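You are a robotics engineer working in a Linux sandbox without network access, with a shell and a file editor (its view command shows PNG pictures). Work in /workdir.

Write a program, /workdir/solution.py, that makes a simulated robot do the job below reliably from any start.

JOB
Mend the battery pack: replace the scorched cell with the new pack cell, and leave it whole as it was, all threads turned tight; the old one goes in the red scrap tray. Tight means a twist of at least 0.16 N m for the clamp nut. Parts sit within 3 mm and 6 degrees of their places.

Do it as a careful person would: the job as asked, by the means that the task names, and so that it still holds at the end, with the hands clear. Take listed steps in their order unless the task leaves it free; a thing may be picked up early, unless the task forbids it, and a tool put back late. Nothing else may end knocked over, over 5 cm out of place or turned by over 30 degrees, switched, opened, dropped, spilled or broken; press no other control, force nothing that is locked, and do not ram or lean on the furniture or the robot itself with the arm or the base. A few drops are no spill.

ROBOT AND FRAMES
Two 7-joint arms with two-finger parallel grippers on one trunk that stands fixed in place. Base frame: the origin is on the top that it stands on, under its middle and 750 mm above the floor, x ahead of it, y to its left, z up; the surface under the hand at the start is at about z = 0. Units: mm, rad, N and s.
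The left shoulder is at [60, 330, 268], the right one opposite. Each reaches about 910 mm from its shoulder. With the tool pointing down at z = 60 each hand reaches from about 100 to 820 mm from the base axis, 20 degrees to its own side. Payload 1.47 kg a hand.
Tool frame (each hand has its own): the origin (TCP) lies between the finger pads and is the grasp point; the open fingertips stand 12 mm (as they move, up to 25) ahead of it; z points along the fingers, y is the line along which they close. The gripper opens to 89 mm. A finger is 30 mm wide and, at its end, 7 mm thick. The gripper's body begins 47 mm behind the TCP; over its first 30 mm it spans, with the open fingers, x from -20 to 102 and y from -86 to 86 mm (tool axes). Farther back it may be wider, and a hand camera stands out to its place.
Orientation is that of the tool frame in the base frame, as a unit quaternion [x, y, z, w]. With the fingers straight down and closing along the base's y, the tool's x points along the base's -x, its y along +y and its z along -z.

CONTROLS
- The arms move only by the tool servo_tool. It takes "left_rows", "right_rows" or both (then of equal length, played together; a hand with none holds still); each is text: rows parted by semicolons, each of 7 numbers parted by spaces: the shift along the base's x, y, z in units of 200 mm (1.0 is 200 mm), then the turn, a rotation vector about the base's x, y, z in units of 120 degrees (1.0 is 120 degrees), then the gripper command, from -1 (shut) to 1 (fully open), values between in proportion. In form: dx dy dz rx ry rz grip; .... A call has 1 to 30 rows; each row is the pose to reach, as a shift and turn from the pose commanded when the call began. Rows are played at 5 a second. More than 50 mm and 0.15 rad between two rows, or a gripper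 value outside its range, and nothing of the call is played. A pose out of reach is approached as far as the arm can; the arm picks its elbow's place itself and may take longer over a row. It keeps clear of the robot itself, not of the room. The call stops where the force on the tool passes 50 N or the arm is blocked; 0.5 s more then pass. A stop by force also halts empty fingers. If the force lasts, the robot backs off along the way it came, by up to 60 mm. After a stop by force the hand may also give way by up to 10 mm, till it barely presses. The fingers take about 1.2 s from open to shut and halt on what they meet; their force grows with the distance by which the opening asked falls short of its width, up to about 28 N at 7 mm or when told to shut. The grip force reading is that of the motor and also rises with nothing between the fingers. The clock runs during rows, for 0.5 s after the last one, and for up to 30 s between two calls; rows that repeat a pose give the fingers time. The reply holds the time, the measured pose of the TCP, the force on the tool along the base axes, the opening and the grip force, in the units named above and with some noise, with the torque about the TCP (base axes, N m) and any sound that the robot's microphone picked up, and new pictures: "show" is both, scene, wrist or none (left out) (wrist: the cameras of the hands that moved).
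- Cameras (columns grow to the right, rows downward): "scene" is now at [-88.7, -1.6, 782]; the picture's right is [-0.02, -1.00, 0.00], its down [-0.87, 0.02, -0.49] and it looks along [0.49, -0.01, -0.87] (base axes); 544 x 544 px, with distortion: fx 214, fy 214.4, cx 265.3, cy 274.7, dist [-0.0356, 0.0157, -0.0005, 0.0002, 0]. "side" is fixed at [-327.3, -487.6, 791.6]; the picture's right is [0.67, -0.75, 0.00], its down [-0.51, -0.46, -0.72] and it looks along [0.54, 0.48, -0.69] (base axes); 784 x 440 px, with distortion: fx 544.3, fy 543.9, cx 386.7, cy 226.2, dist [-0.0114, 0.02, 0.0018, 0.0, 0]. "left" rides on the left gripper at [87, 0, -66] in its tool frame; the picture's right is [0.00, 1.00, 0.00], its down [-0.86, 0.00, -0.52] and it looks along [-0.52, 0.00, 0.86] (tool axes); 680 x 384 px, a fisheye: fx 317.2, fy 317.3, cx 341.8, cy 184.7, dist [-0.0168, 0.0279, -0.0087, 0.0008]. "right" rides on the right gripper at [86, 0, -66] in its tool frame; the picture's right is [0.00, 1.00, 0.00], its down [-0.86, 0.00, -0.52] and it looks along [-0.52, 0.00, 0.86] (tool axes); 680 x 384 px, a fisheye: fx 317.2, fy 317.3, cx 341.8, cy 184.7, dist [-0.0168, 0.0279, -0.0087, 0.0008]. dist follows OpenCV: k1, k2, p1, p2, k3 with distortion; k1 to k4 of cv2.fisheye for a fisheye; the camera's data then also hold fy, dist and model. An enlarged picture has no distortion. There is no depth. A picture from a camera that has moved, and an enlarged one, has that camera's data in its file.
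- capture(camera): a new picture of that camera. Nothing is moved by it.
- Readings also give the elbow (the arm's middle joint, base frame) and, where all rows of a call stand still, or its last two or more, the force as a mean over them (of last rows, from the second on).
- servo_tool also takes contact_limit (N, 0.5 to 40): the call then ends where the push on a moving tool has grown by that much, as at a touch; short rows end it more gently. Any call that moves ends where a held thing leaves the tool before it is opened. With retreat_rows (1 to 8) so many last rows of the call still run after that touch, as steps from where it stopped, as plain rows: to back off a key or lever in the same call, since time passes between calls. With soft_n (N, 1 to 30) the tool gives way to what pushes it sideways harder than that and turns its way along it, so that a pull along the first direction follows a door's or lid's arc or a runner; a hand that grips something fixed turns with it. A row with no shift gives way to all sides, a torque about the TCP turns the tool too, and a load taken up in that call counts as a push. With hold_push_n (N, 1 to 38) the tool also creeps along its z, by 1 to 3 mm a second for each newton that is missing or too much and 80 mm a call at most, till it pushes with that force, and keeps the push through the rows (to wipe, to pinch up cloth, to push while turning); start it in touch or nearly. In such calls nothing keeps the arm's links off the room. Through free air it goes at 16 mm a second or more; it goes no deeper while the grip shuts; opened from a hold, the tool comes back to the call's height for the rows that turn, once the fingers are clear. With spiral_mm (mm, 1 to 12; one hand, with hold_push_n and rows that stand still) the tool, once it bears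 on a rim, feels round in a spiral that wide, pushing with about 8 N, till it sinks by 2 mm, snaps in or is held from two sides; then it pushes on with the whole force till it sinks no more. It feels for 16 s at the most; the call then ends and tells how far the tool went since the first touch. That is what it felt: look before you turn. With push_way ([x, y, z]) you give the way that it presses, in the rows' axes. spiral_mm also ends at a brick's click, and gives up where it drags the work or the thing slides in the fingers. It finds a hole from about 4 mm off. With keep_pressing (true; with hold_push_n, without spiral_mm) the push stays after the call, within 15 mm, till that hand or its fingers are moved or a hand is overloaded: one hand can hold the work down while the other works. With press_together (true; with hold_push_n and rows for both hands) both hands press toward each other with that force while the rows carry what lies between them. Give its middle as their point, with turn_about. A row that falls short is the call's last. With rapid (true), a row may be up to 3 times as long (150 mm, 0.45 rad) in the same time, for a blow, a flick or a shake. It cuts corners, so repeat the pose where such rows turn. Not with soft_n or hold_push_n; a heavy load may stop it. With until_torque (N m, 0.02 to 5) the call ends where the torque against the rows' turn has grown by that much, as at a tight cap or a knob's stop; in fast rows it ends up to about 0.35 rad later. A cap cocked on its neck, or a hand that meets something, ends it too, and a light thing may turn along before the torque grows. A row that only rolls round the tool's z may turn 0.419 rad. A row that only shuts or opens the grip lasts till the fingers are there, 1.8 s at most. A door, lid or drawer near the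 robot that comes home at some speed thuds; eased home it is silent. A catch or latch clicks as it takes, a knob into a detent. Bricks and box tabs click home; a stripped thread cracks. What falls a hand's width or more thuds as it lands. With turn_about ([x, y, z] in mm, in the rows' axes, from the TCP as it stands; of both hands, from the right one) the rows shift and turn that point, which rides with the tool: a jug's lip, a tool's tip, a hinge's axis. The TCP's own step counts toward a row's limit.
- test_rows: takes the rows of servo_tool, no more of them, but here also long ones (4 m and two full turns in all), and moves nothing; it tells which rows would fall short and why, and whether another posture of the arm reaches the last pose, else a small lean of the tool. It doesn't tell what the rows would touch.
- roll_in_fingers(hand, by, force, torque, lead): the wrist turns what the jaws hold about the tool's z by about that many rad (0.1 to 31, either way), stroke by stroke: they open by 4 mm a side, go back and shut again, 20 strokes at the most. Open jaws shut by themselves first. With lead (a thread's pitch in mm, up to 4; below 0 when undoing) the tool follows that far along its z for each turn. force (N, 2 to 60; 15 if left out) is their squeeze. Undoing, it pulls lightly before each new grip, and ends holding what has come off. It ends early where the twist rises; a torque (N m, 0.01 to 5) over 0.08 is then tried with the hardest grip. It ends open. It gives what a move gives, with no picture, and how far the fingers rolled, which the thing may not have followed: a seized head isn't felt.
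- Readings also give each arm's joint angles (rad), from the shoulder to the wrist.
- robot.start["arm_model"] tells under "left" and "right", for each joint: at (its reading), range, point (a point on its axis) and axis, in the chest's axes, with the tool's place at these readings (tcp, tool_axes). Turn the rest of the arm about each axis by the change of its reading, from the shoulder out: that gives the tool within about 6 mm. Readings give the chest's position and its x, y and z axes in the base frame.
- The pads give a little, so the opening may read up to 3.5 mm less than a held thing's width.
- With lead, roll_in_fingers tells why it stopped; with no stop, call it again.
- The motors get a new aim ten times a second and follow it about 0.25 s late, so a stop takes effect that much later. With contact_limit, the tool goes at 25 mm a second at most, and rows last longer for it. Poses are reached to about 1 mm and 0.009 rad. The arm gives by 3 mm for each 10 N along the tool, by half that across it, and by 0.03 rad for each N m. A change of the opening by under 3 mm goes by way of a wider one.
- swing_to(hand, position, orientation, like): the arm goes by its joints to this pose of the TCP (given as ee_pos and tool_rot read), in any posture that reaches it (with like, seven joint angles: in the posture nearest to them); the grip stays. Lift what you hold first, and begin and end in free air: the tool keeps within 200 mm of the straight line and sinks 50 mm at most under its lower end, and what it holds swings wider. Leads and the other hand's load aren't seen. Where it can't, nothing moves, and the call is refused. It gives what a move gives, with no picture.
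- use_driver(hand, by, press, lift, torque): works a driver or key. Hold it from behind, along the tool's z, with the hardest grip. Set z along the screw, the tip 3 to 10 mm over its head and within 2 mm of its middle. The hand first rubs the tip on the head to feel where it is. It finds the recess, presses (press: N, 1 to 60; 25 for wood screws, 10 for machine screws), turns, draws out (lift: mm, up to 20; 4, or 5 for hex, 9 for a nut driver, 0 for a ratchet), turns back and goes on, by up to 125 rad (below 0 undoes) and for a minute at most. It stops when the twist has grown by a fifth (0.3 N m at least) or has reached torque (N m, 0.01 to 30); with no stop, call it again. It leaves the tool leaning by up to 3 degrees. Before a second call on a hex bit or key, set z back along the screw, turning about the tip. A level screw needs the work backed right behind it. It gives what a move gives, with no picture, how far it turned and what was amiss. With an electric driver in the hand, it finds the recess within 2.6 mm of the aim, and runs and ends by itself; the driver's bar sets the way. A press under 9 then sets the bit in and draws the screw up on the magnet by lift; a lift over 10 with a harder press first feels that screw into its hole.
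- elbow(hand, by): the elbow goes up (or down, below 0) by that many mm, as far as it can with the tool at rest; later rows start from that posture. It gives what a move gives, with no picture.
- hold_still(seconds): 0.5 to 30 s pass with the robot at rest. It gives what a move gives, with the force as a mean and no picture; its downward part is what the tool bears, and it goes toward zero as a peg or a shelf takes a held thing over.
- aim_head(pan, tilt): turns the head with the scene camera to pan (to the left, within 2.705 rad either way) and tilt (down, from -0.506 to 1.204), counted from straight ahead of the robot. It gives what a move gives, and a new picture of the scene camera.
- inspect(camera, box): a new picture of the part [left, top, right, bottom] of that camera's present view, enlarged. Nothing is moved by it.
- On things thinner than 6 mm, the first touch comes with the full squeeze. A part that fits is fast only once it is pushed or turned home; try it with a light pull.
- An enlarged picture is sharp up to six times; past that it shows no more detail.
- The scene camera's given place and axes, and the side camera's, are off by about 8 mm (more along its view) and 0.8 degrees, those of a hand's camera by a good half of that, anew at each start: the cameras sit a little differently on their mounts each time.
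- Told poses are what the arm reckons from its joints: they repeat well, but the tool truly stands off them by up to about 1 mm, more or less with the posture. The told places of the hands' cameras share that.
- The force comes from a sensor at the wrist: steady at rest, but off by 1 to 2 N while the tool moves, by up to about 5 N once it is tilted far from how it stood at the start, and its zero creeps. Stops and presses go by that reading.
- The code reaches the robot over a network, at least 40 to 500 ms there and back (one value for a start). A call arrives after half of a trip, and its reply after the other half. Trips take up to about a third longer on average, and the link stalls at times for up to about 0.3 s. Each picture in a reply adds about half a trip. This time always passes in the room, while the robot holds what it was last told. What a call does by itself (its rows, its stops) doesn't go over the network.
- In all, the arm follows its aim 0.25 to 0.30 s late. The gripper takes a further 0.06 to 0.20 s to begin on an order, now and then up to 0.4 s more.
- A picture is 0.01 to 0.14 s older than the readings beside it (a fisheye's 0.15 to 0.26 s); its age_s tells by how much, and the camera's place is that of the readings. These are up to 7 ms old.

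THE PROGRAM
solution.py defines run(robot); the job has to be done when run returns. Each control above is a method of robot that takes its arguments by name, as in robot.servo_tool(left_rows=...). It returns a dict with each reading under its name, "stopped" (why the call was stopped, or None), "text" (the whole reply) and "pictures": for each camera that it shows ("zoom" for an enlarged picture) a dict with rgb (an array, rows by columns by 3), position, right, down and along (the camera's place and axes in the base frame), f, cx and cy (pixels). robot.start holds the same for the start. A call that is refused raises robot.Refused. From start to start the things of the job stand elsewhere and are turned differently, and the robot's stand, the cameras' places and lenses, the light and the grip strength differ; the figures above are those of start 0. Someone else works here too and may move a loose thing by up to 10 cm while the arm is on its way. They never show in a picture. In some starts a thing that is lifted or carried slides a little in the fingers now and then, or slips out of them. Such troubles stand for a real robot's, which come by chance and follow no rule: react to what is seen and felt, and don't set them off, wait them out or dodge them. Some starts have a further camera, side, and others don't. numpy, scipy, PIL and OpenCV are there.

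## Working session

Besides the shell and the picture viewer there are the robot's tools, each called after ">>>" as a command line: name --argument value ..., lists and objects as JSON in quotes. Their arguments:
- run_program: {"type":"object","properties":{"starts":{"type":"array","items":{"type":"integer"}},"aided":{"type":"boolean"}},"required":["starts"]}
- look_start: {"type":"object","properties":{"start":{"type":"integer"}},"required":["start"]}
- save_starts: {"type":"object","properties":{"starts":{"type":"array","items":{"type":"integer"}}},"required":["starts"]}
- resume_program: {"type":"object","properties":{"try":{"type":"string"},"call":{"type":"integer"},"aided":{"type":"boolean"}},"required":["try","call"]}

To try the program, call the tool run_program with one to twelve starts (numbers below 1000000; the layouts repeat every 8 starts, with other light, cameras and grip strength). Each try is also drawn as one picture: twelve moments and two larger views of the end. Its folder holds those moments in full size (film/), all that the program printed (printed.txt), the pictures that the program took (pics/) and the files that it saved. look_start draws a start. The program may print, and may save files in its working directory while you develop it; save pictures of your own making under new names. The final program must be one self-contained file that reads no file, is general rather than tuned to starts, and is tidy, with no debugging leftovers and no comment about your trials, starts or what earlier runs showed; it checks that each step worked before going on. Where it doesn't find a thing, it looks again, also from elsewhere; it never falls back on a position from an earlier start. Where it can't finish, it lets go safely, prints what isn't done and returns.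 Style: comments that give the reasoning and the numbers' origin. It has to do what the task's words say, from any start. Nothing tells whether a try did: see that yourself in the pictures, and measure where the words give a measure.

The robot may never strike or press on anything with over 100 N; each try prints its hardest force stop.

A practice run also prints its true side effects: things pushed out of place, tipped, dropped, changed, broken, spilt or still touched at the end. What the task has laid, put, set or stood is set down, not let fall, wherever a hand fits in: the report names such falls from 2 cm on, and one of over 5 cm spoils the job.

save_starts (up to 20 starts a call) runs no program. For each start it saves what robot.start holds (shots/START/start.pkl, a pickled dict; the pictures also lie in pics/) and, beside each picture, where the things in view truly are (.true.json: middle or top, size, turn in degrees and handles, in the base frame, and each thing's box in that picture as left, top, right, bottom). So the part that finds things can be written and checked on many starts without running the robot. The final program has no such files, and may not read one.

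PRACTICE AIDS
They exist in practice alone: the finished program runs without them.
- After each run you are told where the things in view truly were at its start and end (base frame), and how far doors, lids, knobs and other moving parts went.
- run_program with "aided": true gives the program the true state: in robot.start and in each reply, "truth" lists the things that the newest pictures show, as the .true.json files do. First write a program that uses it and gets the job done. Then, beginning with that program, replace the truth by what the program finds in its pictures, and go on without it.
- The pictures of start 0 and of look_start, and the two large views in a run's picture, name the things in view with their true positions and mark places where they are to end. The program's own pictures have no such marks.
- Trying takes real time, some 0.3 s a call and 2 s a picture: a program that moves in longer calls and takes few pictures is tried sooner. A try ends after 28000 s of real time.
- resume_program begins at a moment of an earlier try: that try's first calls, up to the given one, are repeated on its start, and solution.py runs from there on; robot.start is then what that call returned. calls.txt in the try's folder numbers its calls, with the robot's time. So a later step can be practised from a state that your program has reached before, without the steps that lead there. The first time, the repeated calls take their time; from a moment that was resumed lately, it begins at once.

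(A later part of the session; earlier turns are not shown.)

>>> run_program --starts '[126,127,128,129,130,131,132,133,134,135]'

```text
start 126: the program ran to its end; ended at 1287 s after 750 calls; force stops 0; side effects: none; picture: runs/074_start126/film.png
truly, at the start (base frame, mm): battery pack base middle [131.0, 42.0, 59.0], turned -96.0 degrees; pack cell middle [135.0, 80.0, 42.0], turned -96.0 degrees; pack cell middle [132.0, 54.0, 42.0], turned -96.0 degrees; pack cell middle [225.0, 338.0, 37.0], turned -88.0 degrees; pack cell middle [127.0, 3.0, 42.0], turned -96.0 degrees; cell spacer middle [131.0, 42.0, 60.0], turned -96.0 degrees; copper bus bar middle [131.0, 42.0, 78.0], turned -96.0 degrees; pressure pad middle [131.0, 42.0, 85.0], turned -96.0 degrees; protection board middle [131.0, 42.0, 94.0], turned -96.0 degrees; pack lid middle [131.0, 42.0, 102.0], turned -96.0 degrees; clamp nut middle [137.0, 105.0, 114.0], turned -96.0 degrees; clamp nut middle [124.0, -22.0, 114.0], turned -96.0 degrees; scorched cell middle [129.0, 29.0, 42.0], turned -96.0 degrees; red scrap tray top [200.0, -300.0, 4.0], turned -116.0 degrees; leaflet middle [318.0, 15.0, 133.0], turned -90.0 degrees; dust blower middle [328.0, 335.0, 56.0], turned -85.0 degrees
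truly, at the end (base frame, mm): battery pack base middle [127.0, 35.0, 59.0], turned -97.0 degrees; pack cell middle [131.0, 74.0, 42.0], turned -96.0 degrees; pack cell middle [128.0, 48.0, 42.0], turned -97.0 degrees; pack cell middle [125.0, 21.0, 42.0], turned -49.0 degrees; pack cell middle [122.0, -4.0, 42.0], turned -97.0 degrees; cell spacer middle [126.0, 35.0, 60.0], turned -97.0 degrees; copper bus bar middle [126.0, 35.0, 78.0], turned -97.0 degrees; pressure pad middle [127.0, 35.0, 85.0], turned -97.0 degrees; protection board middle [126.0, 35.0, 94.0], turned -97.0 degrees; pack lid middle [126.0, 35.0, 102.0], turned -97.0 degrees; clamp nut middle [134.0, 98.0, 114.0], turned -10.0 degrees; clamp nut middle [119.0, -29.0, 114.0], turned 85.0 degrees; scorched cell middle [199.0, -300.0, 37.0], turned -168.0 degrees; red scrap tray top [200.0, -300.0, 4.0], turned -116.0 degrees; green t-shirt middle [318.0, 535.0, 37.0], its own corners (two of the hem, then the upper outer ends) [[291.0, 504.0, 6.0], [302.0, 562.0, 5.0], [287.0, 623.0, 5.0], [356.0, 489.0, 5.0]], the middle of its top edge [331.0, 594.0, 41.0], 20% lying open; dust blower middle [328.0, 335.0, 56.0], turned -85.0 degrees
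297 Trying again: the bus bar slipped out of the fingers
747 Done: tightening the nuts

start 127: the program ran to its end; ended at 693 s after 414 calls; force stops 0; side effects: pack cell2 on the floor; picture: runs/074_start127/film.png
truly, at the start (base frame, mm): battery pack base middle [125.0, 14.0, 59.0], turned -82.0 degrees; pack cell middle [120.0, 53.0, 42.0], turned -82.0 degrees; pack cell middle [123.0, 27.0, 42.0], turned -82.0 degrees; pack cell middle [170.0, 324.0, 37.0], turned -109.0 degrees; pack cell middle [130.0, -25.0, 42.0], turned -82.0 degrees; cell spacer middle [125.0, 14.0, 60.0], turned -82.0 degrees; copper bus bar middle [125.0, 14.0, 78.0], turned -82.0 degrees; pressure pad middle [125.0, 14.0, 85.0], turned -82.0 degrees; protection board middle [125.0, 14.0, 94.0], turned -82.0 degrees; pack lid middle [125.0, 14.0, 102.0], turned -82.0 degrees; clamp nut middle [117.0, 77.0, 114.0], turned -82.0 degrees; clamp nut middle [133.0, -50.0, 114.0], turned -82.0 degrees; scorched cell middle [127.0, 1.0, 42.0], turned -82.0 degrees; red scrap tray top [223.0, -371.0, 4.0], turned -105.0 degrees; dust blower middle [328.0, 335.0, 56.0], turned -85.0 degrees; leaflet middle [318.0, 15.0, 133.0], turned -90.0 degrees
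truly, at the end (base frame, mm): battery pack base middle [125.0, 12.0, 59.0], turned -82.0 degrees; pack cell middle [120.0, 51.0, 43.0], turned -82.0 degrees; pack cell middle [124.0, 25.0, 43.0], turned -82.0 degrees; pack cell middle [-89.0, 447.0, -741.0], turned -47.0 degrees; pack cell middle [131.0, -26.0, 43.0], turned -82.0 degrees; cell spacer middle [125.0, 12.0, 60.0], turned -82.0 degrees; copper bus bar middle [324.0, -330.0, 3.0], turned -90.0 degrees; pressure pad middle [385.0, -330.0, 4.0], turned 90.0 degrees; protection board middle [432.0, -546.0, 6.0], turned 90.0 degrees; pack lid middle [504.0, -546.0, 5.0], turned 90.0 degrees; clamp nut middle [228.0, -510.0, 8.0], turned 89.0 degrees; clamp nut middle [289.0, -451.0, 8.0], turned 3.0 degrees; scorched cell middle [223.0, -371.0, 37.0], turned 166.0 degrees; red scrap tray top [223.0, -371.0, 4.0], turned -105.0 degrees; green t-shirt middle [318.0, 535.0, 37.0], its own corners (two of the hem, then the upper outer ends) [[291.0, 504.0, 6.0], [302.0, 562.0, 5.0], [287.0, 624.0, 5.0], [356.0, 489.0, 5.0]], the middle of its top edge [331.0, 594.0, 41.0], 20% lying open; dust blower middle [328.0, 335.0, 56.0], turned -85.0 degrees
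270 Trying again: the new cell slipped out of the fingers
411 Giving up: the new cell is nowhere to be seen
411 Not done: fitting the new cell; fitting the bus bar; fitting the pressure pad; fitting the protection board; fitting the

start 128: the program ran to its end; ended at 1182 s after 628 calls; force stops 0; side effects: none; picture: runs/074_start128/film.png
truly, at the start (base frame, mm): battery pack base middle [125.0, 43.0, 59.0], turned -83.0 degrees; pack cell middle [121.0, 81.0, 42.0], turned -83.0 degrees; pack cell middle [124.0, 56.0, 42.0], turned -83.0 degrees; pack cell middle [221.0, 313.0, 37.0], turned -66.0 degrees; pack cell middle [130.0, 4.0, 42.0], turned -83.0 degrees; cell spacer middle [125.0, 43.0, 60.0], turned -83.0 degrees; copper bus bar middle [125.0, 43.0, 78.0], turned -83.0 degrees; pressure pad middle [125.0, 43.0, 85.0], turned -83.0 degrees; protection board middle [125.0, 43.0, 94.0], turned -83.0 degrees; pack lid middle [125.0, 43.0, 102.0], turned -83.0 degrees; clamp nut middle [118.0, 106.0, 114.0], turned -83.0 degrees; clamp nut middle [133.0, -21.0, 114.0], turned -83.0 degrees; scorched cell middle [127.0, 30.0, 42.0], turned -83.0 degrees; red scrap tray top [200.0, -357.0, 4.0], turned -75.0 degrees; leaflet middle [319.0, 2.0, 133.0], turned -90.0 degrees; dust blower middle [328.0, 335.0, 56.0], turned -85.0 degrees
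truly, at the end (base frame, mm): battery pack base middle [125.0, 43.0, 59.0], turned -84.0 degrees; pack cell middle [121.0, 82.0, 43.0], turned -84.0 degrees; pack cell middle [124.0, 56.0, 43.0], turned -84.0 degrees; pack cell middle [126.0, 31.0, 43.0], turned -5.0 degrees; pack cell middle [129.0, 5.0, 43.0], turned -84.0 degrees; cell spacer middle [125.0, 44.0, 60.0], turned -84.0 degrees; copper bus bar middle [125.0, 44.0, 78.0], turned -84.0 degrees; pressure pad middle [125.0, 43.0, 85.0], turned -84.0 degrees; protection board middle [125.0, 44.0, 95.0], turned -84.0 degrees; pack lid middle [125.0, 44.0, 102.0], turned -84.0 degrees; clamp nut middle [122.0, 91.0, 117.0], turned 122.0 degrees; clamp nut middle [131.0, -21.0, 115.0], turned 134.0 degrees; scorched cell middle [199.0, -356.0, 37.0], turned 170.0 degrees; red scrap tray top [200.0, -357.0, 4.0], turned -75.0 degrees; green t-shirt middle [318.0, 535.0, 37.0], its own corners (two of the hem, then the upper outer ends) [[291.0, 504.0, 6.0], [302.0, 562.0, 5.0], [287.0, 624.0, 5.0], [356.0, 489.0, 5.0]], the middle of its top edge [331.0, 594.0, 41.0], 20% lying open; dust blower middle [328.0, 335.0, 56.0], turned -85.0 degrees
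378 Trying again: the lid slipped out of the fingers
532 Trying again: the right arm did not get where it was sent
561 Trying again: the right arm did not get where it was sent
590 Trying again: the right arm did not get where it was sent
595 Trying again: the right arm did not get where it was sent
600 Trying again: the right arm did not get where it was sent
605 Trying again: the right arm did not get where it was sent
610 Trying again: the right arm did not get where it was sent
615 Trying again: the right arm did not get where it was sent
620 Trying again: the right arm did not get where it was sent
620 Giving up: it did not work in 9 attempts
620 Not done: screwing on the left nut; tightening the nuts

start 129: the program ran to its end; ended at 1267 s after 638 calls; force stops 0; side effects: none; picture: runs/074_start129/film.png
truly, at the start (base frame, mm): battery pack base middle [131.0, 45.0, 59.0], turned -83.0 degrees; pack cell middle [126.0, 83.0, 42.0], turned -83.0 degrees; pack cell middle [129.0, 58.0, 42.0], turned -83.0 degrees; pack cell middle [170.0, 326.0, 37.0], turned -86.0 degrees; pack cell middle [136.0, 6.0, 42.0], turned -83.0 degrees; cell spacer middle [131.0, 45.0, 60.0], turned -83.0 degrees; copper bus bar middle [131.0, 45.0, 78.0], turned -83.0 degrees; pressure pad middle [131.0, 45.0, 85.0], turned -83.0 degrees; protection board middle [131.0, 45.0, 94.0], turned -83.0 degrees; pack lid middle [131.0, 45.0, 102.0], turned -83.0 degrees; clamp nut middle [123.0, 108.0, 114.0], turned -83.0 degrees; clamp nut middle [139.0, -19.0, 114.0], turned -83.0 degrees; scorched cell middle [132.0, 32.0, 42.0], turned -83.0 degrees; red scrap tray top [189.0, -347.0, 4.0], turned -124.0 degrees; dust blower middle [328.0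, 335.0, 56.0], turned -85.0 degrees; leaflet middle [318.0, 15.0, 133.0], turned -90.0 degrees
truly, at the end (base frame, mm): battery pack base middle [131.0, 39.0, 59.0], turned -83.0 degrees; pack cell middle [126.0, 78.0, 42.0], turned -83.0 degrees; pack cell middle [129.0, 52.0, 42.0], turned -83.0 degrees; pack cell middle [133.0, 26.0, 42.0], turned -163.0 degrees; pack cell middle [135.0, 1.0, 42.0], turned -83.0 degrees; cell spacer middle [131.0, 39.0, 60.0], turned -83.0 degrees; copper bus bar middle [130.0, 40.0, 78.0], turned -83.0 degrees; pressure pad middle [130.0, 39.0, 85.0], turned -83.0 degrees; protection board middle [131.0, 39.0, 94.0], turned -83.0 degrees; pack lid middle [131.0, 39.0, 102.0], turned -83.0 degrees; clamp nut middle [123.0, 103.0, 114.0], turned -13.0 degrees; clamp nut middle [138.0, -24.0, 114.0], turned 67.0 degrees; scorched cell middle [188.0, -347.0, 37.0], turned 173.0 degrees; red scrap tray top [189.0, -347.0, 4.0], turned -124.0 degrees; green t-shirt middle [318.0, 535.0, 37.0], its own corners (two of the hem, then the upper outer ends) [[291.0, 504.0, 6.0], [302.0, 562.0, 5.0], [287.0, 623.0, 5.0], [356.0, 489.0, 5.0]], the middle of its top edge [331.0, 594.0, 41.0], 20% lying open; dust blower middle [328.0, 335.0, 56.0], turned -85.0 degrees
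635 Done: tightening the nuts

start 130: the program ran to its end; ended at 1355 s after 627 calls; force stops 0; side effects: none; picture: runs/074_start130/film.png
truly, at the start (base frame, mm): battery pack base middle [139.0, 31.0, 59.0], turned -95.0 degrees; pack cell middle [142.0, 70.0, 42.0], turned -95.0 degrees; pack cell middle [140.0, 44.0, 42.0], turned -95.0 degrees; pack cell middle [200.0, 304.0, 37.0], turned -57.0 degrees; pack cell middle [135.0, -8.0, 42.0], turned -95.0 degrees; cell spacer middle [139.0, 31.0, 60.0], turned -95.0 degrees; copper bus bar middle [139.0, 31.0, 78.0], turned -95.0 degrees; pressure pad middle [139.0, 31.0, 85.0], turned -95.0 degrees; protection board middle [139.0, 31.0, 94.0], turned -95.0 degrees; pack lid middle [139.0, 31.0, 102.0], turned -95.0 degrees; clamp nut middle [145.0, 95.0, 114.0], turned -95.0 degrees; clamp nut middle [133.0, -33.0, 114.0], turned -95.0 degrees; scorched cell middle [137.0, 18.0, 42.0], turned -95.0 degrees; red scrap tray top [210.0, -329.0, 4.0], turned -106.0 degrees; leaflet middle [318.0, 15.0, 133.0], turned -90.0 degrees; dust blower middle [328.0, 335.0, 56.0], turned -85.0 degrees
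truly, at the end (base frame, mm): battery pack base middle [136.0, 29.0, 59.0], turned -97.0 degrees; pack cell middle [141.0, 67.0, 42.0], turned -97.0 degrees; pack cell middle [138.0, 42.0, 42.0], turned -97.0 degrees; pack cell middle [135.0, 16.0, 42.0], turned -137.0 degrees; pack cell middle [132.0, -10.0, 42.0], turned -97.0 degrees; cell spacer middle [136.0, 28.0, 60.0], turned -97.0 degrees; copper bus bar middle [136.0, 29.0, 78.0], turned -97.0 degrees; pressure pad middle [136.0, 29.0, 85.0], turned -97.0 degrees; protection board middle [136.0, 29.0, 94.0], turned -97.0 degrees; pack lid middle [136.0, 29.0, 102.0], turned -97.0 degrees; clamp nut middle [144.0, 92.0, 114.0], turned 100.0 degrees; clamp nut middle [129.0, -35.0, 114.0], turned 84.0 degrees; scorched cell middle [210.0, -331.0, 37.0], turned -179.0 degrees; red scrap tray top [210.0, -329.0, 4.0], turned -106.0 degrees; green t-shirt middle [318.0, 535.0, 37.0], its own corners (two of the hem, then the upper outer ends) [[291.0, 504.0, 6.0], [302.0, 562.0, 5.0], [287.0, 624.0, 5.0], [356.0, 489.0, 5.0]], the middle of its top edge [331.0, 594.0, 41.0], 20% lying open; dust blower middle [328.0, 335.0, 56.0], turned -85.0 degrees
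624 Done: tightening the nuts

start 131: the program ran to its end; ended at 1161 s after 632 calls; force stops 0; side effects: none; picture: runs/074_start131/film.png
truly, at the start (base frame, mm): battery pack base middle [108.0, -10.0, 59.0], turned -89.0 degrees; pack cell middle [107.0, 29.0, 42.0], turned -89.0 degrees; pack cell middle [108.0, 3.0, 42.0], turned -89.0 degrees; pack cell middle [201.0, 337.0, 37.0], turned -112.0 degrees; pack cell middle [109.0, -49.0, 42.0], turned -89.0 degrees; cell spacer middle [108.0, -10.0, 60.0], turned -89.0 degrees; pressure pad middle [108.0, -10.0, 85.0], turned -89.0 degrees; protection board middle [108.0, -10.0, 94.0], turned -89.0 degrees; pack lid middle [108.0, -10.0, 102.0], turned -89.0 degrees; clamp nut middle [106.0, 54.0, 114.0], turned -89.0 degrees; clamp nut middle [110.0, -74.0, 114.0], turned -89.0 degrees; scorched cell middle [108.0, -23.0, 42.0], turned -89.0 degrees; red scrap tray top [204.0, -347.0, 4.0], turned -64.0 degrees; folded t-shirt middle [540.0, 98.0, 31.0], turned 1.0 degrees; folded t-shirt middle [547.0, 109.0, 10.0], turned -1.0 degrees; leaflet middle [301.0, -9.0, 133.0], turned -89.0 degrees
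truly, at the end (base frame, mm): battery pack base middle [112.0, -13.0, 59.0], turned -89.0 degrees; pack cell middle [111.0, 26.0, 42.0], turned -88.0 degrees; pack cell middle [111.0, 0.0, 42.0], turned -88.0 degrees; pack cell middle [112.0, -26.0, 42.0], turned -168.0 degrees; pack cell middle [112.0, -52.0, 42.0], turned -88.0 degrees; cell spacer middle [112.0, -14.0, 60.0], turned -89.0 degrees; copper bus bar middle [111.0, -13.0, 78.0], turned -88.0 degrees; pressure pad middle [111.0, -13.0, 85.0], turned -89.0 degrees; protection board middle [111.0, -13.0, 94.0], turned -89.0 degrees; pack lid middle [111.0, -13.0, 102.0], turned -88.0 degrees; clamp nut middle [110.0, 51.0, 114.0], turned -5.0 degrees; clamp nut middle [113.0, -77.0, 114.0], turned 84.0 degrees; scorched cell middle [205.0, -348.0, 37.0], turned 173.0 degrees; red scrap tray top [204.0, -347.0, 4.0], turned -64.0 degrees; green t-shirt middle [318.0, 535.0, 37.0], its own corners (two of the hem, then the upper outer ends) [[291.0, 504.0, 6.0], [302.0, 562.0, 5.0], [287.0, 624.0, 5.0], [356.0, 489.0, 5.0]], the middle of its top edge [331.0, 594.0, 41.0], 20% lying open; dust blower middle [328.0, 335.0, 56.0], turned -85.0 degrees
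629 Done: tightening the nuts

start 132: the program ran to its end; ended at 1465 s after 665 calls; force stops 0; side effects: none; picture: runs/074_start132/film.png
truly, at the start (base frame, mm): battery pack base middle [136.0, 47.0, 59.0], turned -99.0 degrees; pack cell middle [142.0, 86.0, 42.0], turned -99.0 degrees; pack cell middle [138.0, 60.0, 42.0], turned -99.0 degrees; pack cell middle [219.0, 300.0, 37.0], turned -82.0 degrees; pack cell middle [130.0, 9.0, 42.0], turned -99.0 degrees; cell spacer middle [136.0, 47.0, 60.0], turned -99.0 degrees; copper bus bar middle [136.0, 47.0, 78.0], turned -99.0 degrees; pressure pad middle [136.0, 47.0, 85.0], turned -99.0 degrees; protection board middle [136.0, 47.0, 94.0], turned -99.0 degrees; pack lid middle [136.0, 47.0, 102.0], turned -99.0 degrees; clamp nut middle [146.0, 110.0, 114.0], turned -99.0 degrees; clamp nut middle [126.0, -16.0, 114.0], turned -99.0 degrees; scorched cell middle [134.0, 34.0, 42.0], turned -99.0 degrees; red scrap tray top [183.0, -311.0, 4.0], turned -97.0 degrees; dust blower middle [328.0, 335.0, 56.0], turned -85.0 degrees; leaflet middle [318.0, 15.0, 133.0], turned -90.0 degrees
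truly, at the end (base frame, mm): battery pack base middle [149.0, 3.0, 59.0], turned -87.0 degrees; pack cell middle [147.0, 42.0, 42.0], turned -87.0 degrees; pack cell middle [149.0, 16.0, 42.0], turned -85.0 degrees; pack cell middle [150.0, -10.0, 42.0], turned -8.0 degrees; pack cell middle [151.0, -36.0, 42.0], turned -86.0 degrees; cell spacer middle [150.0, 3.0, 60.0], turned -87.0 degrees; copper bus bar middle [149.0, 3.0, 78.0], turned -87.0 degrees; pressure pad middle [149.0, 3.0, 85.0], turned -87.0 degrees; protection board middle [149.0, 3.0, 94.0], turned -87.0 degrees; pack lid middle [149.0, 3.0, 102.0], turned -87.0 degrees; clamp nut middle [146.0, 67.0, 114.0], turned 4.0 degrees; clamp nut middle [153.0, -61.0, 114.0], turned 31.0 degrees; scorched cell middle [185.0, -312.0, 37.0], turned -171.0 degrees; red scrap tray top [183.0, -311.0, 4.0], turned -97.0 degrees; green t-shirt middle [318.0, 535.0, 37.0], its own corners (two of the hem, then the upper outer ends) [[291.0, 504.0, 6.0], [302.0, 562.0, 5.0], [287.0, 624.0, 5.0], [356.0, 489.0, 5.0]], the middle of its top edge [331.0, 594.0, 41.0], 20% lying open; dust blower middle [328.0, 335.0, 56.0], turned -85.0 degrees
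341 Trying again: the pressure pad does not go in
662 Done: tightening the nuts

start 133: the program ran to its end; ended at 1345 s after 618 calls; force stops 0; side effects: none; picture: runs/074_start133/film.png
truly, at the start (base frame, mm): battery pack base middle [143.0, 35.0, 59.0], turned -93.0 degrees; pack cell middle [145.0, 74.0, 42.0], turned -93.0 degrees; pack cell middle [144.0, 48.0, 42.0], turned -93.0 degrees; pack cell middle [226.0, 306.0, 37.0], turned -77.0 degrees; pack cell middle [141.0, -4.0, 42.0], turned -93.0 degrees; cell spacer middle [143.0, 35.0, 60.0], turned -93.0 degrees; copper bus bar middle [143.0, 35.0, 78.0], turned -93.0 degrees; pressure pad middle [143.0, 35.0, 85.0], turned -93.0 degrees; protection board middle [143.0, 35.0, 94.0], turned -93.0 degrees; pack lid middle [143.0, 35.0, 102.0], turned -93.0 degrees; clamp nut middle [146.0, 99.0, 114.0], turned -93.0 degrees; clamp nut middle [140.0, -29.0, 114.0], turned -93.0 degrees; scorched cell middle [143.0, 22.0, 42.0], turned -93.0 degrees; red scrap tray top [225.0, -331.0, 4.0], turned -59.0 degrees; dust blower middle [328.0, 335.0, 56.0], turned -85.0 degrees; leaflet middle [318.0, 15.0, 133.0], turned -90.0 degrees
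truly, at the end (base frame, mm): battery pack base middle [146.0, 30.0, 59.0], turned -101.0 degrees; pack cell middle [154.0, 68.0, 42.0], turned -101.0 degrees; pack cell middle [149.0, 43.0, 42.0], turned -101.0 degrees; pack cell middle [144.0, 18.0, 42.0], turned -24.0 degrees; pack cell middle [139.0, -8.0, 42.0], turned -101.0 degrees; cell spacer middle [147.0, 30.0, 60.0], turned -101.0 degrees; copper bus bar middle [146.0, 31.0, 78.0], turned -101.0 degrees; pressure pad middle [146.0, 31.0, 85.0], turned -101.0 degrees; protection board middle [146.0, 31.0, 94.0], turned -102.0 degrees; pack lid middle [146.0, 31.0, 102.0], turned -101.0 degrees; clamp nut middle [159.0, 93.0, 114.0], turned -28.0 degrees; clamp nut middle [134.0, -32.0, 114.0], turned -74.0 degrees; scorched cell middle [224.0, -332.0, 37.0], turned 180.0 degrees; red scrap tray top [225.0, -331.0, 4.0], turned -59.0 degrees; green t-shirt middle [318.0, 535.0, 37.0], its own corners (two of the hem, then the upper outer ends) [[291.0, 504.0, 6.0], [302.0, 562.0, 5.0], [287.0, 623.0, 5.0], [356.0, 489.0, 5.0]], the middle of its top edge [331.0, 594.0, 41.0], 20% lying open; dust blower middle [328.0, 335.0, 56.0], turned -85.0 degrees
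615 Done: tightening the nuts

start 134: the program ran to its end; ended at 1374 s after 734 calls; force stops 0; side effects: none; picture: runs/074_start134/film.png
truly, at the start (base frame, mm): battery pack base middle [131.0, 42.0, 59.0], turned -96.0 degrees; pack cell middle [135.0, 80.0, 42.0], turned -96.0 degrees; pack cell middle [132.0, 55.0, 42.0], turned -96.0 degrees; pack cell middle [224.0, 338.0, 37.0], turned -88.0 degrees; pack cell middle [127.0, 3.0, 42.0], turned -96.0 degrees; cell spacer middle [131.0, 42.0, 60.0], turned -96.0 degrees; copper bus bar middle [131.0, 42.0, 78.0], turned -96.0 degrees; pressure pad middle [131.0, 42.0, 85.0], turned -96.0 degrees; protection board middle [131.0, 42.0, 94.0], turned -96.0 degrees; pack lid middle [131.0, 42.0, 102.0], turned -96.0 degrees; clamp nut middle [137.0, 105.0, 114.0], turned -96.0 degrees; clamp nut middle [124.0, -22.0, 114.0], turned -96.0 degrees; scorched cell middle [129.0, 29.0, 42.0], turned -96.0 degrees; red scrap tray top [200.0, -299.0, 4.0], turned -116.0 degrees; leaflet middle [547.0, 445.0, 133.0], turned -90.0 degrees; dust blower middle [328.0, 335.0, 56.0], turned -85.0 degrees
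truly, at the end (base frame, mm): battery pack base middle [131.0, 41.0, 59.0], turned -97.0 degrees; pack cell middle [135.0, 80.0, 42.0], turned -97.0 degrees; pack cell middle [132.0, 54.0, 42.0], turned -97.0 degrees; pack cell middle [129.0, 29.0, 42.0], turned -41.0 degrees; pack cell middle [126.0, 3.0, 42.0], turned -97.0 degrees; cell spacer middle [131.0, 41.0, 60.0], turned -97.0 degrees; copper bus bar middle [131.0, 42.0, 78.0], turned -97.0 degrees; pressure pad middle [130.0, 41.0, 85.0], turned -97.0 degrees; protection board middle [130.0, 42.0, 94.0], turned -97.0 degrees; pack lid middle [130.0, 42.0, 102.0], turned -97.0 degrees; clamp nut middle [139.0, 105.0, 114.0], turned -15.0 degrees; clamp nut middle [123.0, -22.0, 114.0], turned 83.0 degrees; scorched cell middle [200.0, -299.0, 37.0], turned -167.0 degrees; red scrap tray top [200.0, -299.0, 4.0], turned -116.0 degrees; green t-shirt middle [318.0, 535.0, 37.0], its own corners (two of the hem, then the upper outer ends) [[291.0, 504.0, 6.0], [302.0, 562.0, 5.0], [287.0, 624.0, 5.0], [356.0, 489.0, 5.0]], the middle of its top edge [331.0, 594.0, 41.0], 20% lying open; dust blower middle [328.0, 335.0, 56.0], turned -85.0 degrees
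136 Trying again: the lid slipped out of the fingers
221 Trying again: the bus bar slipped out of the fingers
222 Trying again: the right arm did not get where it was sent
328 Trying again: the bus bar slipped out of the fingers
731 Done: tightening the nuts

start 135: the program ran to its end; ended at 1240 s after 626 calls; force stops 0; side effects: none; picture: runs/074_start135/film.png
truly, at the start (base frame, mm): battery pack base middle [125.0, 14.0, 59.0], turned -82.0 degrees; pack cell middle [120.0, 53.0, 42.0], turned -82.0 degrees; pack cell middle [123.0, 27.0, 42.0], turned -82.0 degrees; pack cell middle [170.0, 324.0, 37.0], turned -109.0 degrees; pack cell middle [130.0, -25.0, 42.0], turned -82.0 degrees; cell spacer middle [125.0, 14.0, 60.0], turned -82.0 degrees; copper bus bar middle [125.0, 14.0, 78.0], turned -82.0 degrees; pressure pad middle [125.0, 14.0, 85.0], turned -82.0 degrees; protection board middle [125.0, 14.0, 94.0], turned -82.0 degrees; pack lid middle [125.0, 14.0, 102.0], turned -82.0 degrees; clamp nut middle [117.0, 77.0, 114.0], turned -82.0 degrees; clamp nut middle [133.0, -50.0, 114.0], turned -82.0 degrees; scorched cell middle [127.0, 1.0, 42.0], turned -82.0 degrees; red scrap tray top [223.0, -371.0, 4.0], turned -105.0 degrees; dust blower middle [328.0, 335.0, 56.0], turned -85.0 degrees; leaflet middle [318.0, 15.0, 133.0], turned -90.0 degrees
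truly, at the end (base frame, mm): battery pack base middle [126.0, 11.0, 59.0], turned -84.0 degrees; pack cell middle [122.0, 49.0, 42.0], turned -84.0 degrees; pack cell middle [125.0, 24.0, 42.0], turned -84.0 degrees; pack cell middle [128.0, -2.0, 42.0], turned 178.0 degrees; pack cell middle [130.0, -28.0, 42.0], turned -84.0 degrees; cell spacer middle [127.0, 11.0, 60.0], turned -84.0 degrees; pressure pad middle [126.0, 11.0, 85.0], turned -84.0 degrees; protection board middle [126.0, 11.0, 94.0], turned -84.0 degrees; pack lid middle [126.0, 11.0, 102.0], turned -84.0 degrees; clamp nut middle [120.0, 74.0, 114.0], turned -3.0 degrees; clamp nut middle [133.0, -53.0, 114.0], turned 13.0 degrees; scorched cell middle [222.0, -371.0, 37.0], turned 166.0 degrees; red scrap tray top [223.0, -371.0, 4.0], turned -105.0 degrees; green t-shirt middle [318.0, 535.0, 37.0], its own corners (two of the hem, then the upper outer ends) [[291.0, 504.0, 6.0], [302.0, 562.0, 5.0], [287.0, 624.0, 5.0], [356.0, 489.0, 5.0]], the middle of its top edge [331.0, 594.0, 41.0], 20% lying open; dust blower middle [328.0, 335.0, 56.0], turned -85.0 degrees; washing basket middle [198.0, 540.0, 30.0], turned -90.0 degrees
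623 Done: tightening the nuts
```

```bash
cd /workdir; awk '$1>=252 && $1<=280' runs/074_start127/log.txt | cut -c1-220
```

```text
252 t505 install/fetch/pick_up/plan_grip/gets_to/leads_to/reaches test_rows left hand would fall short: row 5 (row 5: the arm would meet the robot's body; short by 29.0 mm and 0.0 rad; a
253 t505 install/fetch/pick_up/plan_grip/gets_to/leads_to/reaches test_rows left hand would fall short: row 5, 6 (row 5: the arm would meet the robot's body; short by 32.0 mm and 0.0 rad
254 t505 install/fetch/pick_up/plan_grip/gets_to/leads_to/reaches test_rows left hand would fall short: row 5, 6 (row 5: the arm would meet the robot's body; short by 34.0 mm and 0.0 rad
255 t505 install/fetch/pick_up/plan_grip/gets_to/leads_to/reaches test_rows left hand would fall short: row 5 (row 5: the arm would meet the robot's body; short by 5.0 mm and 0.0 rad; an
256 t505 install/fetch/pick_up/plan_grip/gets_to/leads_to/reaches test_rows left hand would fall short: row 5, 6 (row 5: the arm would meet the robot's body; short by 33.0 mm and 0.0 rad
257 t505 install/fetch/pick_up/plan_grip/gets_to/leads_to/reaches test_rows left hand would fall short: row 5 (row 5: the arm would meet the robot's body; short by 29.0 mm and 0.0 rad; a
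258 t505 install/fetch/pick_up/plan_grip/gets_to/leads_to/reaches test_rows every row is in reach
259 t510 install/fetch/pick_up/travel l [177.3 321.5 114.6] f [ 0. 0.4 -0.2] tq 0.08 w 31.9 g 0.2 q [ 0.6 -0.6 -0.5 2.9 -0.2 1.4 0.1]  
260 t510 install/fetch/pick_up/look capture
261 t510 install/fetch/pick_up/new/sight/zoom inspect
262 t510 install/fetch/pick_up/new/sight/zoom inspect
262 t510 SIGHT new cell [170. 323.7 69. 0. 0. ] 0.56 0.56 0.56 0.38 0.60 0.62 0.60 0.35 
263 t512 install/fetch/pick_up/take/reach_down/travel l [178.9 321.2 108.2] f [ 0. 0.3 -0.3] tq 0.07 w 31.9 g 0.0 q [ 0.6 -0.6 -0.5 2.9 -0.2 1.4 0.1]  
264 t513 install/fetch/pick_up/take/reach_down/settle l [179. 321.1 108.3] f [-0. 0.2 -0.1] tq 0.07 w 31.9 g 0.1 q [ 0.6 -0.6 -0.5 2.9 -0.2 1.4 0.1]  
265 t516 install/fetch/pick_up/take/reach_down/feel l [178.4 321.2 83.5] f [-0.2 0.4 0.1] tq 0.07 w 31.9 g 0.1 q [ 0.6 -0.5 -0.5 2.9 -0.2 1.3 0.1]  
266 t517 install/fetch/pick_up/take/grasp/set_opening l [179.2 321. 83.7] f [0.1 0.5 0.1] tq 0.07 w 18.3 g 28.2 q [ 0.6 -0.5 -0.5 2.9 -0.2 1.3 0.1]  
267 t518 install/fetch/pick_up/take/lift_load/lift_out l [179.1 321.3 85.4] f [-0.2 0.5 -0.6] tq 0.07 w 18.3 g 27.7 q [ 0.6 -0.5 -0.5 2.9 -0.2 1.3 0.1]  
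268 t520 install/fetch/pick_up/take/lift_load/lift_out l [179.3 321.4 88.6] f [-0. 0.4 -0.5] tq 0.07 w 18.3 g 28.2 q [ 0.6 -0.5 -0.5 2.9 -0.2 1.3 0.1]  
269 t522 install/fetch/pick_up/take/lift_load/lift_out l [178.8 320.8 118.4] f [-0.1 0.3 -0.5] tq 0.06 w 18.3 g 28.0 q [ 0.6 -0.6 -0.5 2.9 -0.2 1.4 0.1]  
269 t522 ROUTE [179. 321. 208. -15. -35.] [153. 156. 208. -49. -35.] [128. -9. 214. -82. -35.]
270 t526 install/insert/bring_over/travel l [128.7 2.5 213.5] f [ 0.8 -2.1 0.3] tq 0.0 w 0.0 g 23.2 q [ 1.2 0.1 0.2 2. -0. 1.7 -0. ] stopped in row 15 (left hand): the held thing left the tool; the commanded pose is now 
270 t526 ## Trying again: the new cell slipped out of the fingers
271 t527 back_off l [128.9 3. 253.2] f [-0.4 0.3 -0.3] tq -0.01 w 0.0 g 22.7 q [ 1.2 0.1 0.2 1.9 -0. 1.8 -0. ]  
272 t530 look_for/locate/lookouts/travel l [127.7 12.2 288.6] f [ 0. 0.2 -0.1] tq 0.0 w 38.1 g 0.1 q [ 1.2 -0.5 0.2 2.4 0.1 1.3 -0.1]  ['heard: thud']
273 t530 look_for/locate/look capture
274 t530 look_for/locate/spot/new/sight/zoom inspect
274 t530 SIGHT new cell 0 0.12 0.10 0
275 t530 look_for/locate/spot/new/sight/zoom inspect
276 t530 look_for/locate/spot/new/sight/zoom inspect
276 t530 SIGHT new cell 0 0.13 0.18 0.18 0.15 0.13 0
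277 t533 look_for/locate/lookouts/travel l [127.4 12.3 448.7] f [0. 0.8 0.2] tq 0.02 w 38.1 g 0.0 q [ 1.2 -0.7 0.1 2.1 0.1 1.4 -0.1]  
278 t533 look_for/locate/look capture
279 t533 look_for/locate/spot/new/sight/zoom inspect
280 t533 look_for/locate/spot/new/sight/zoom inspect
```

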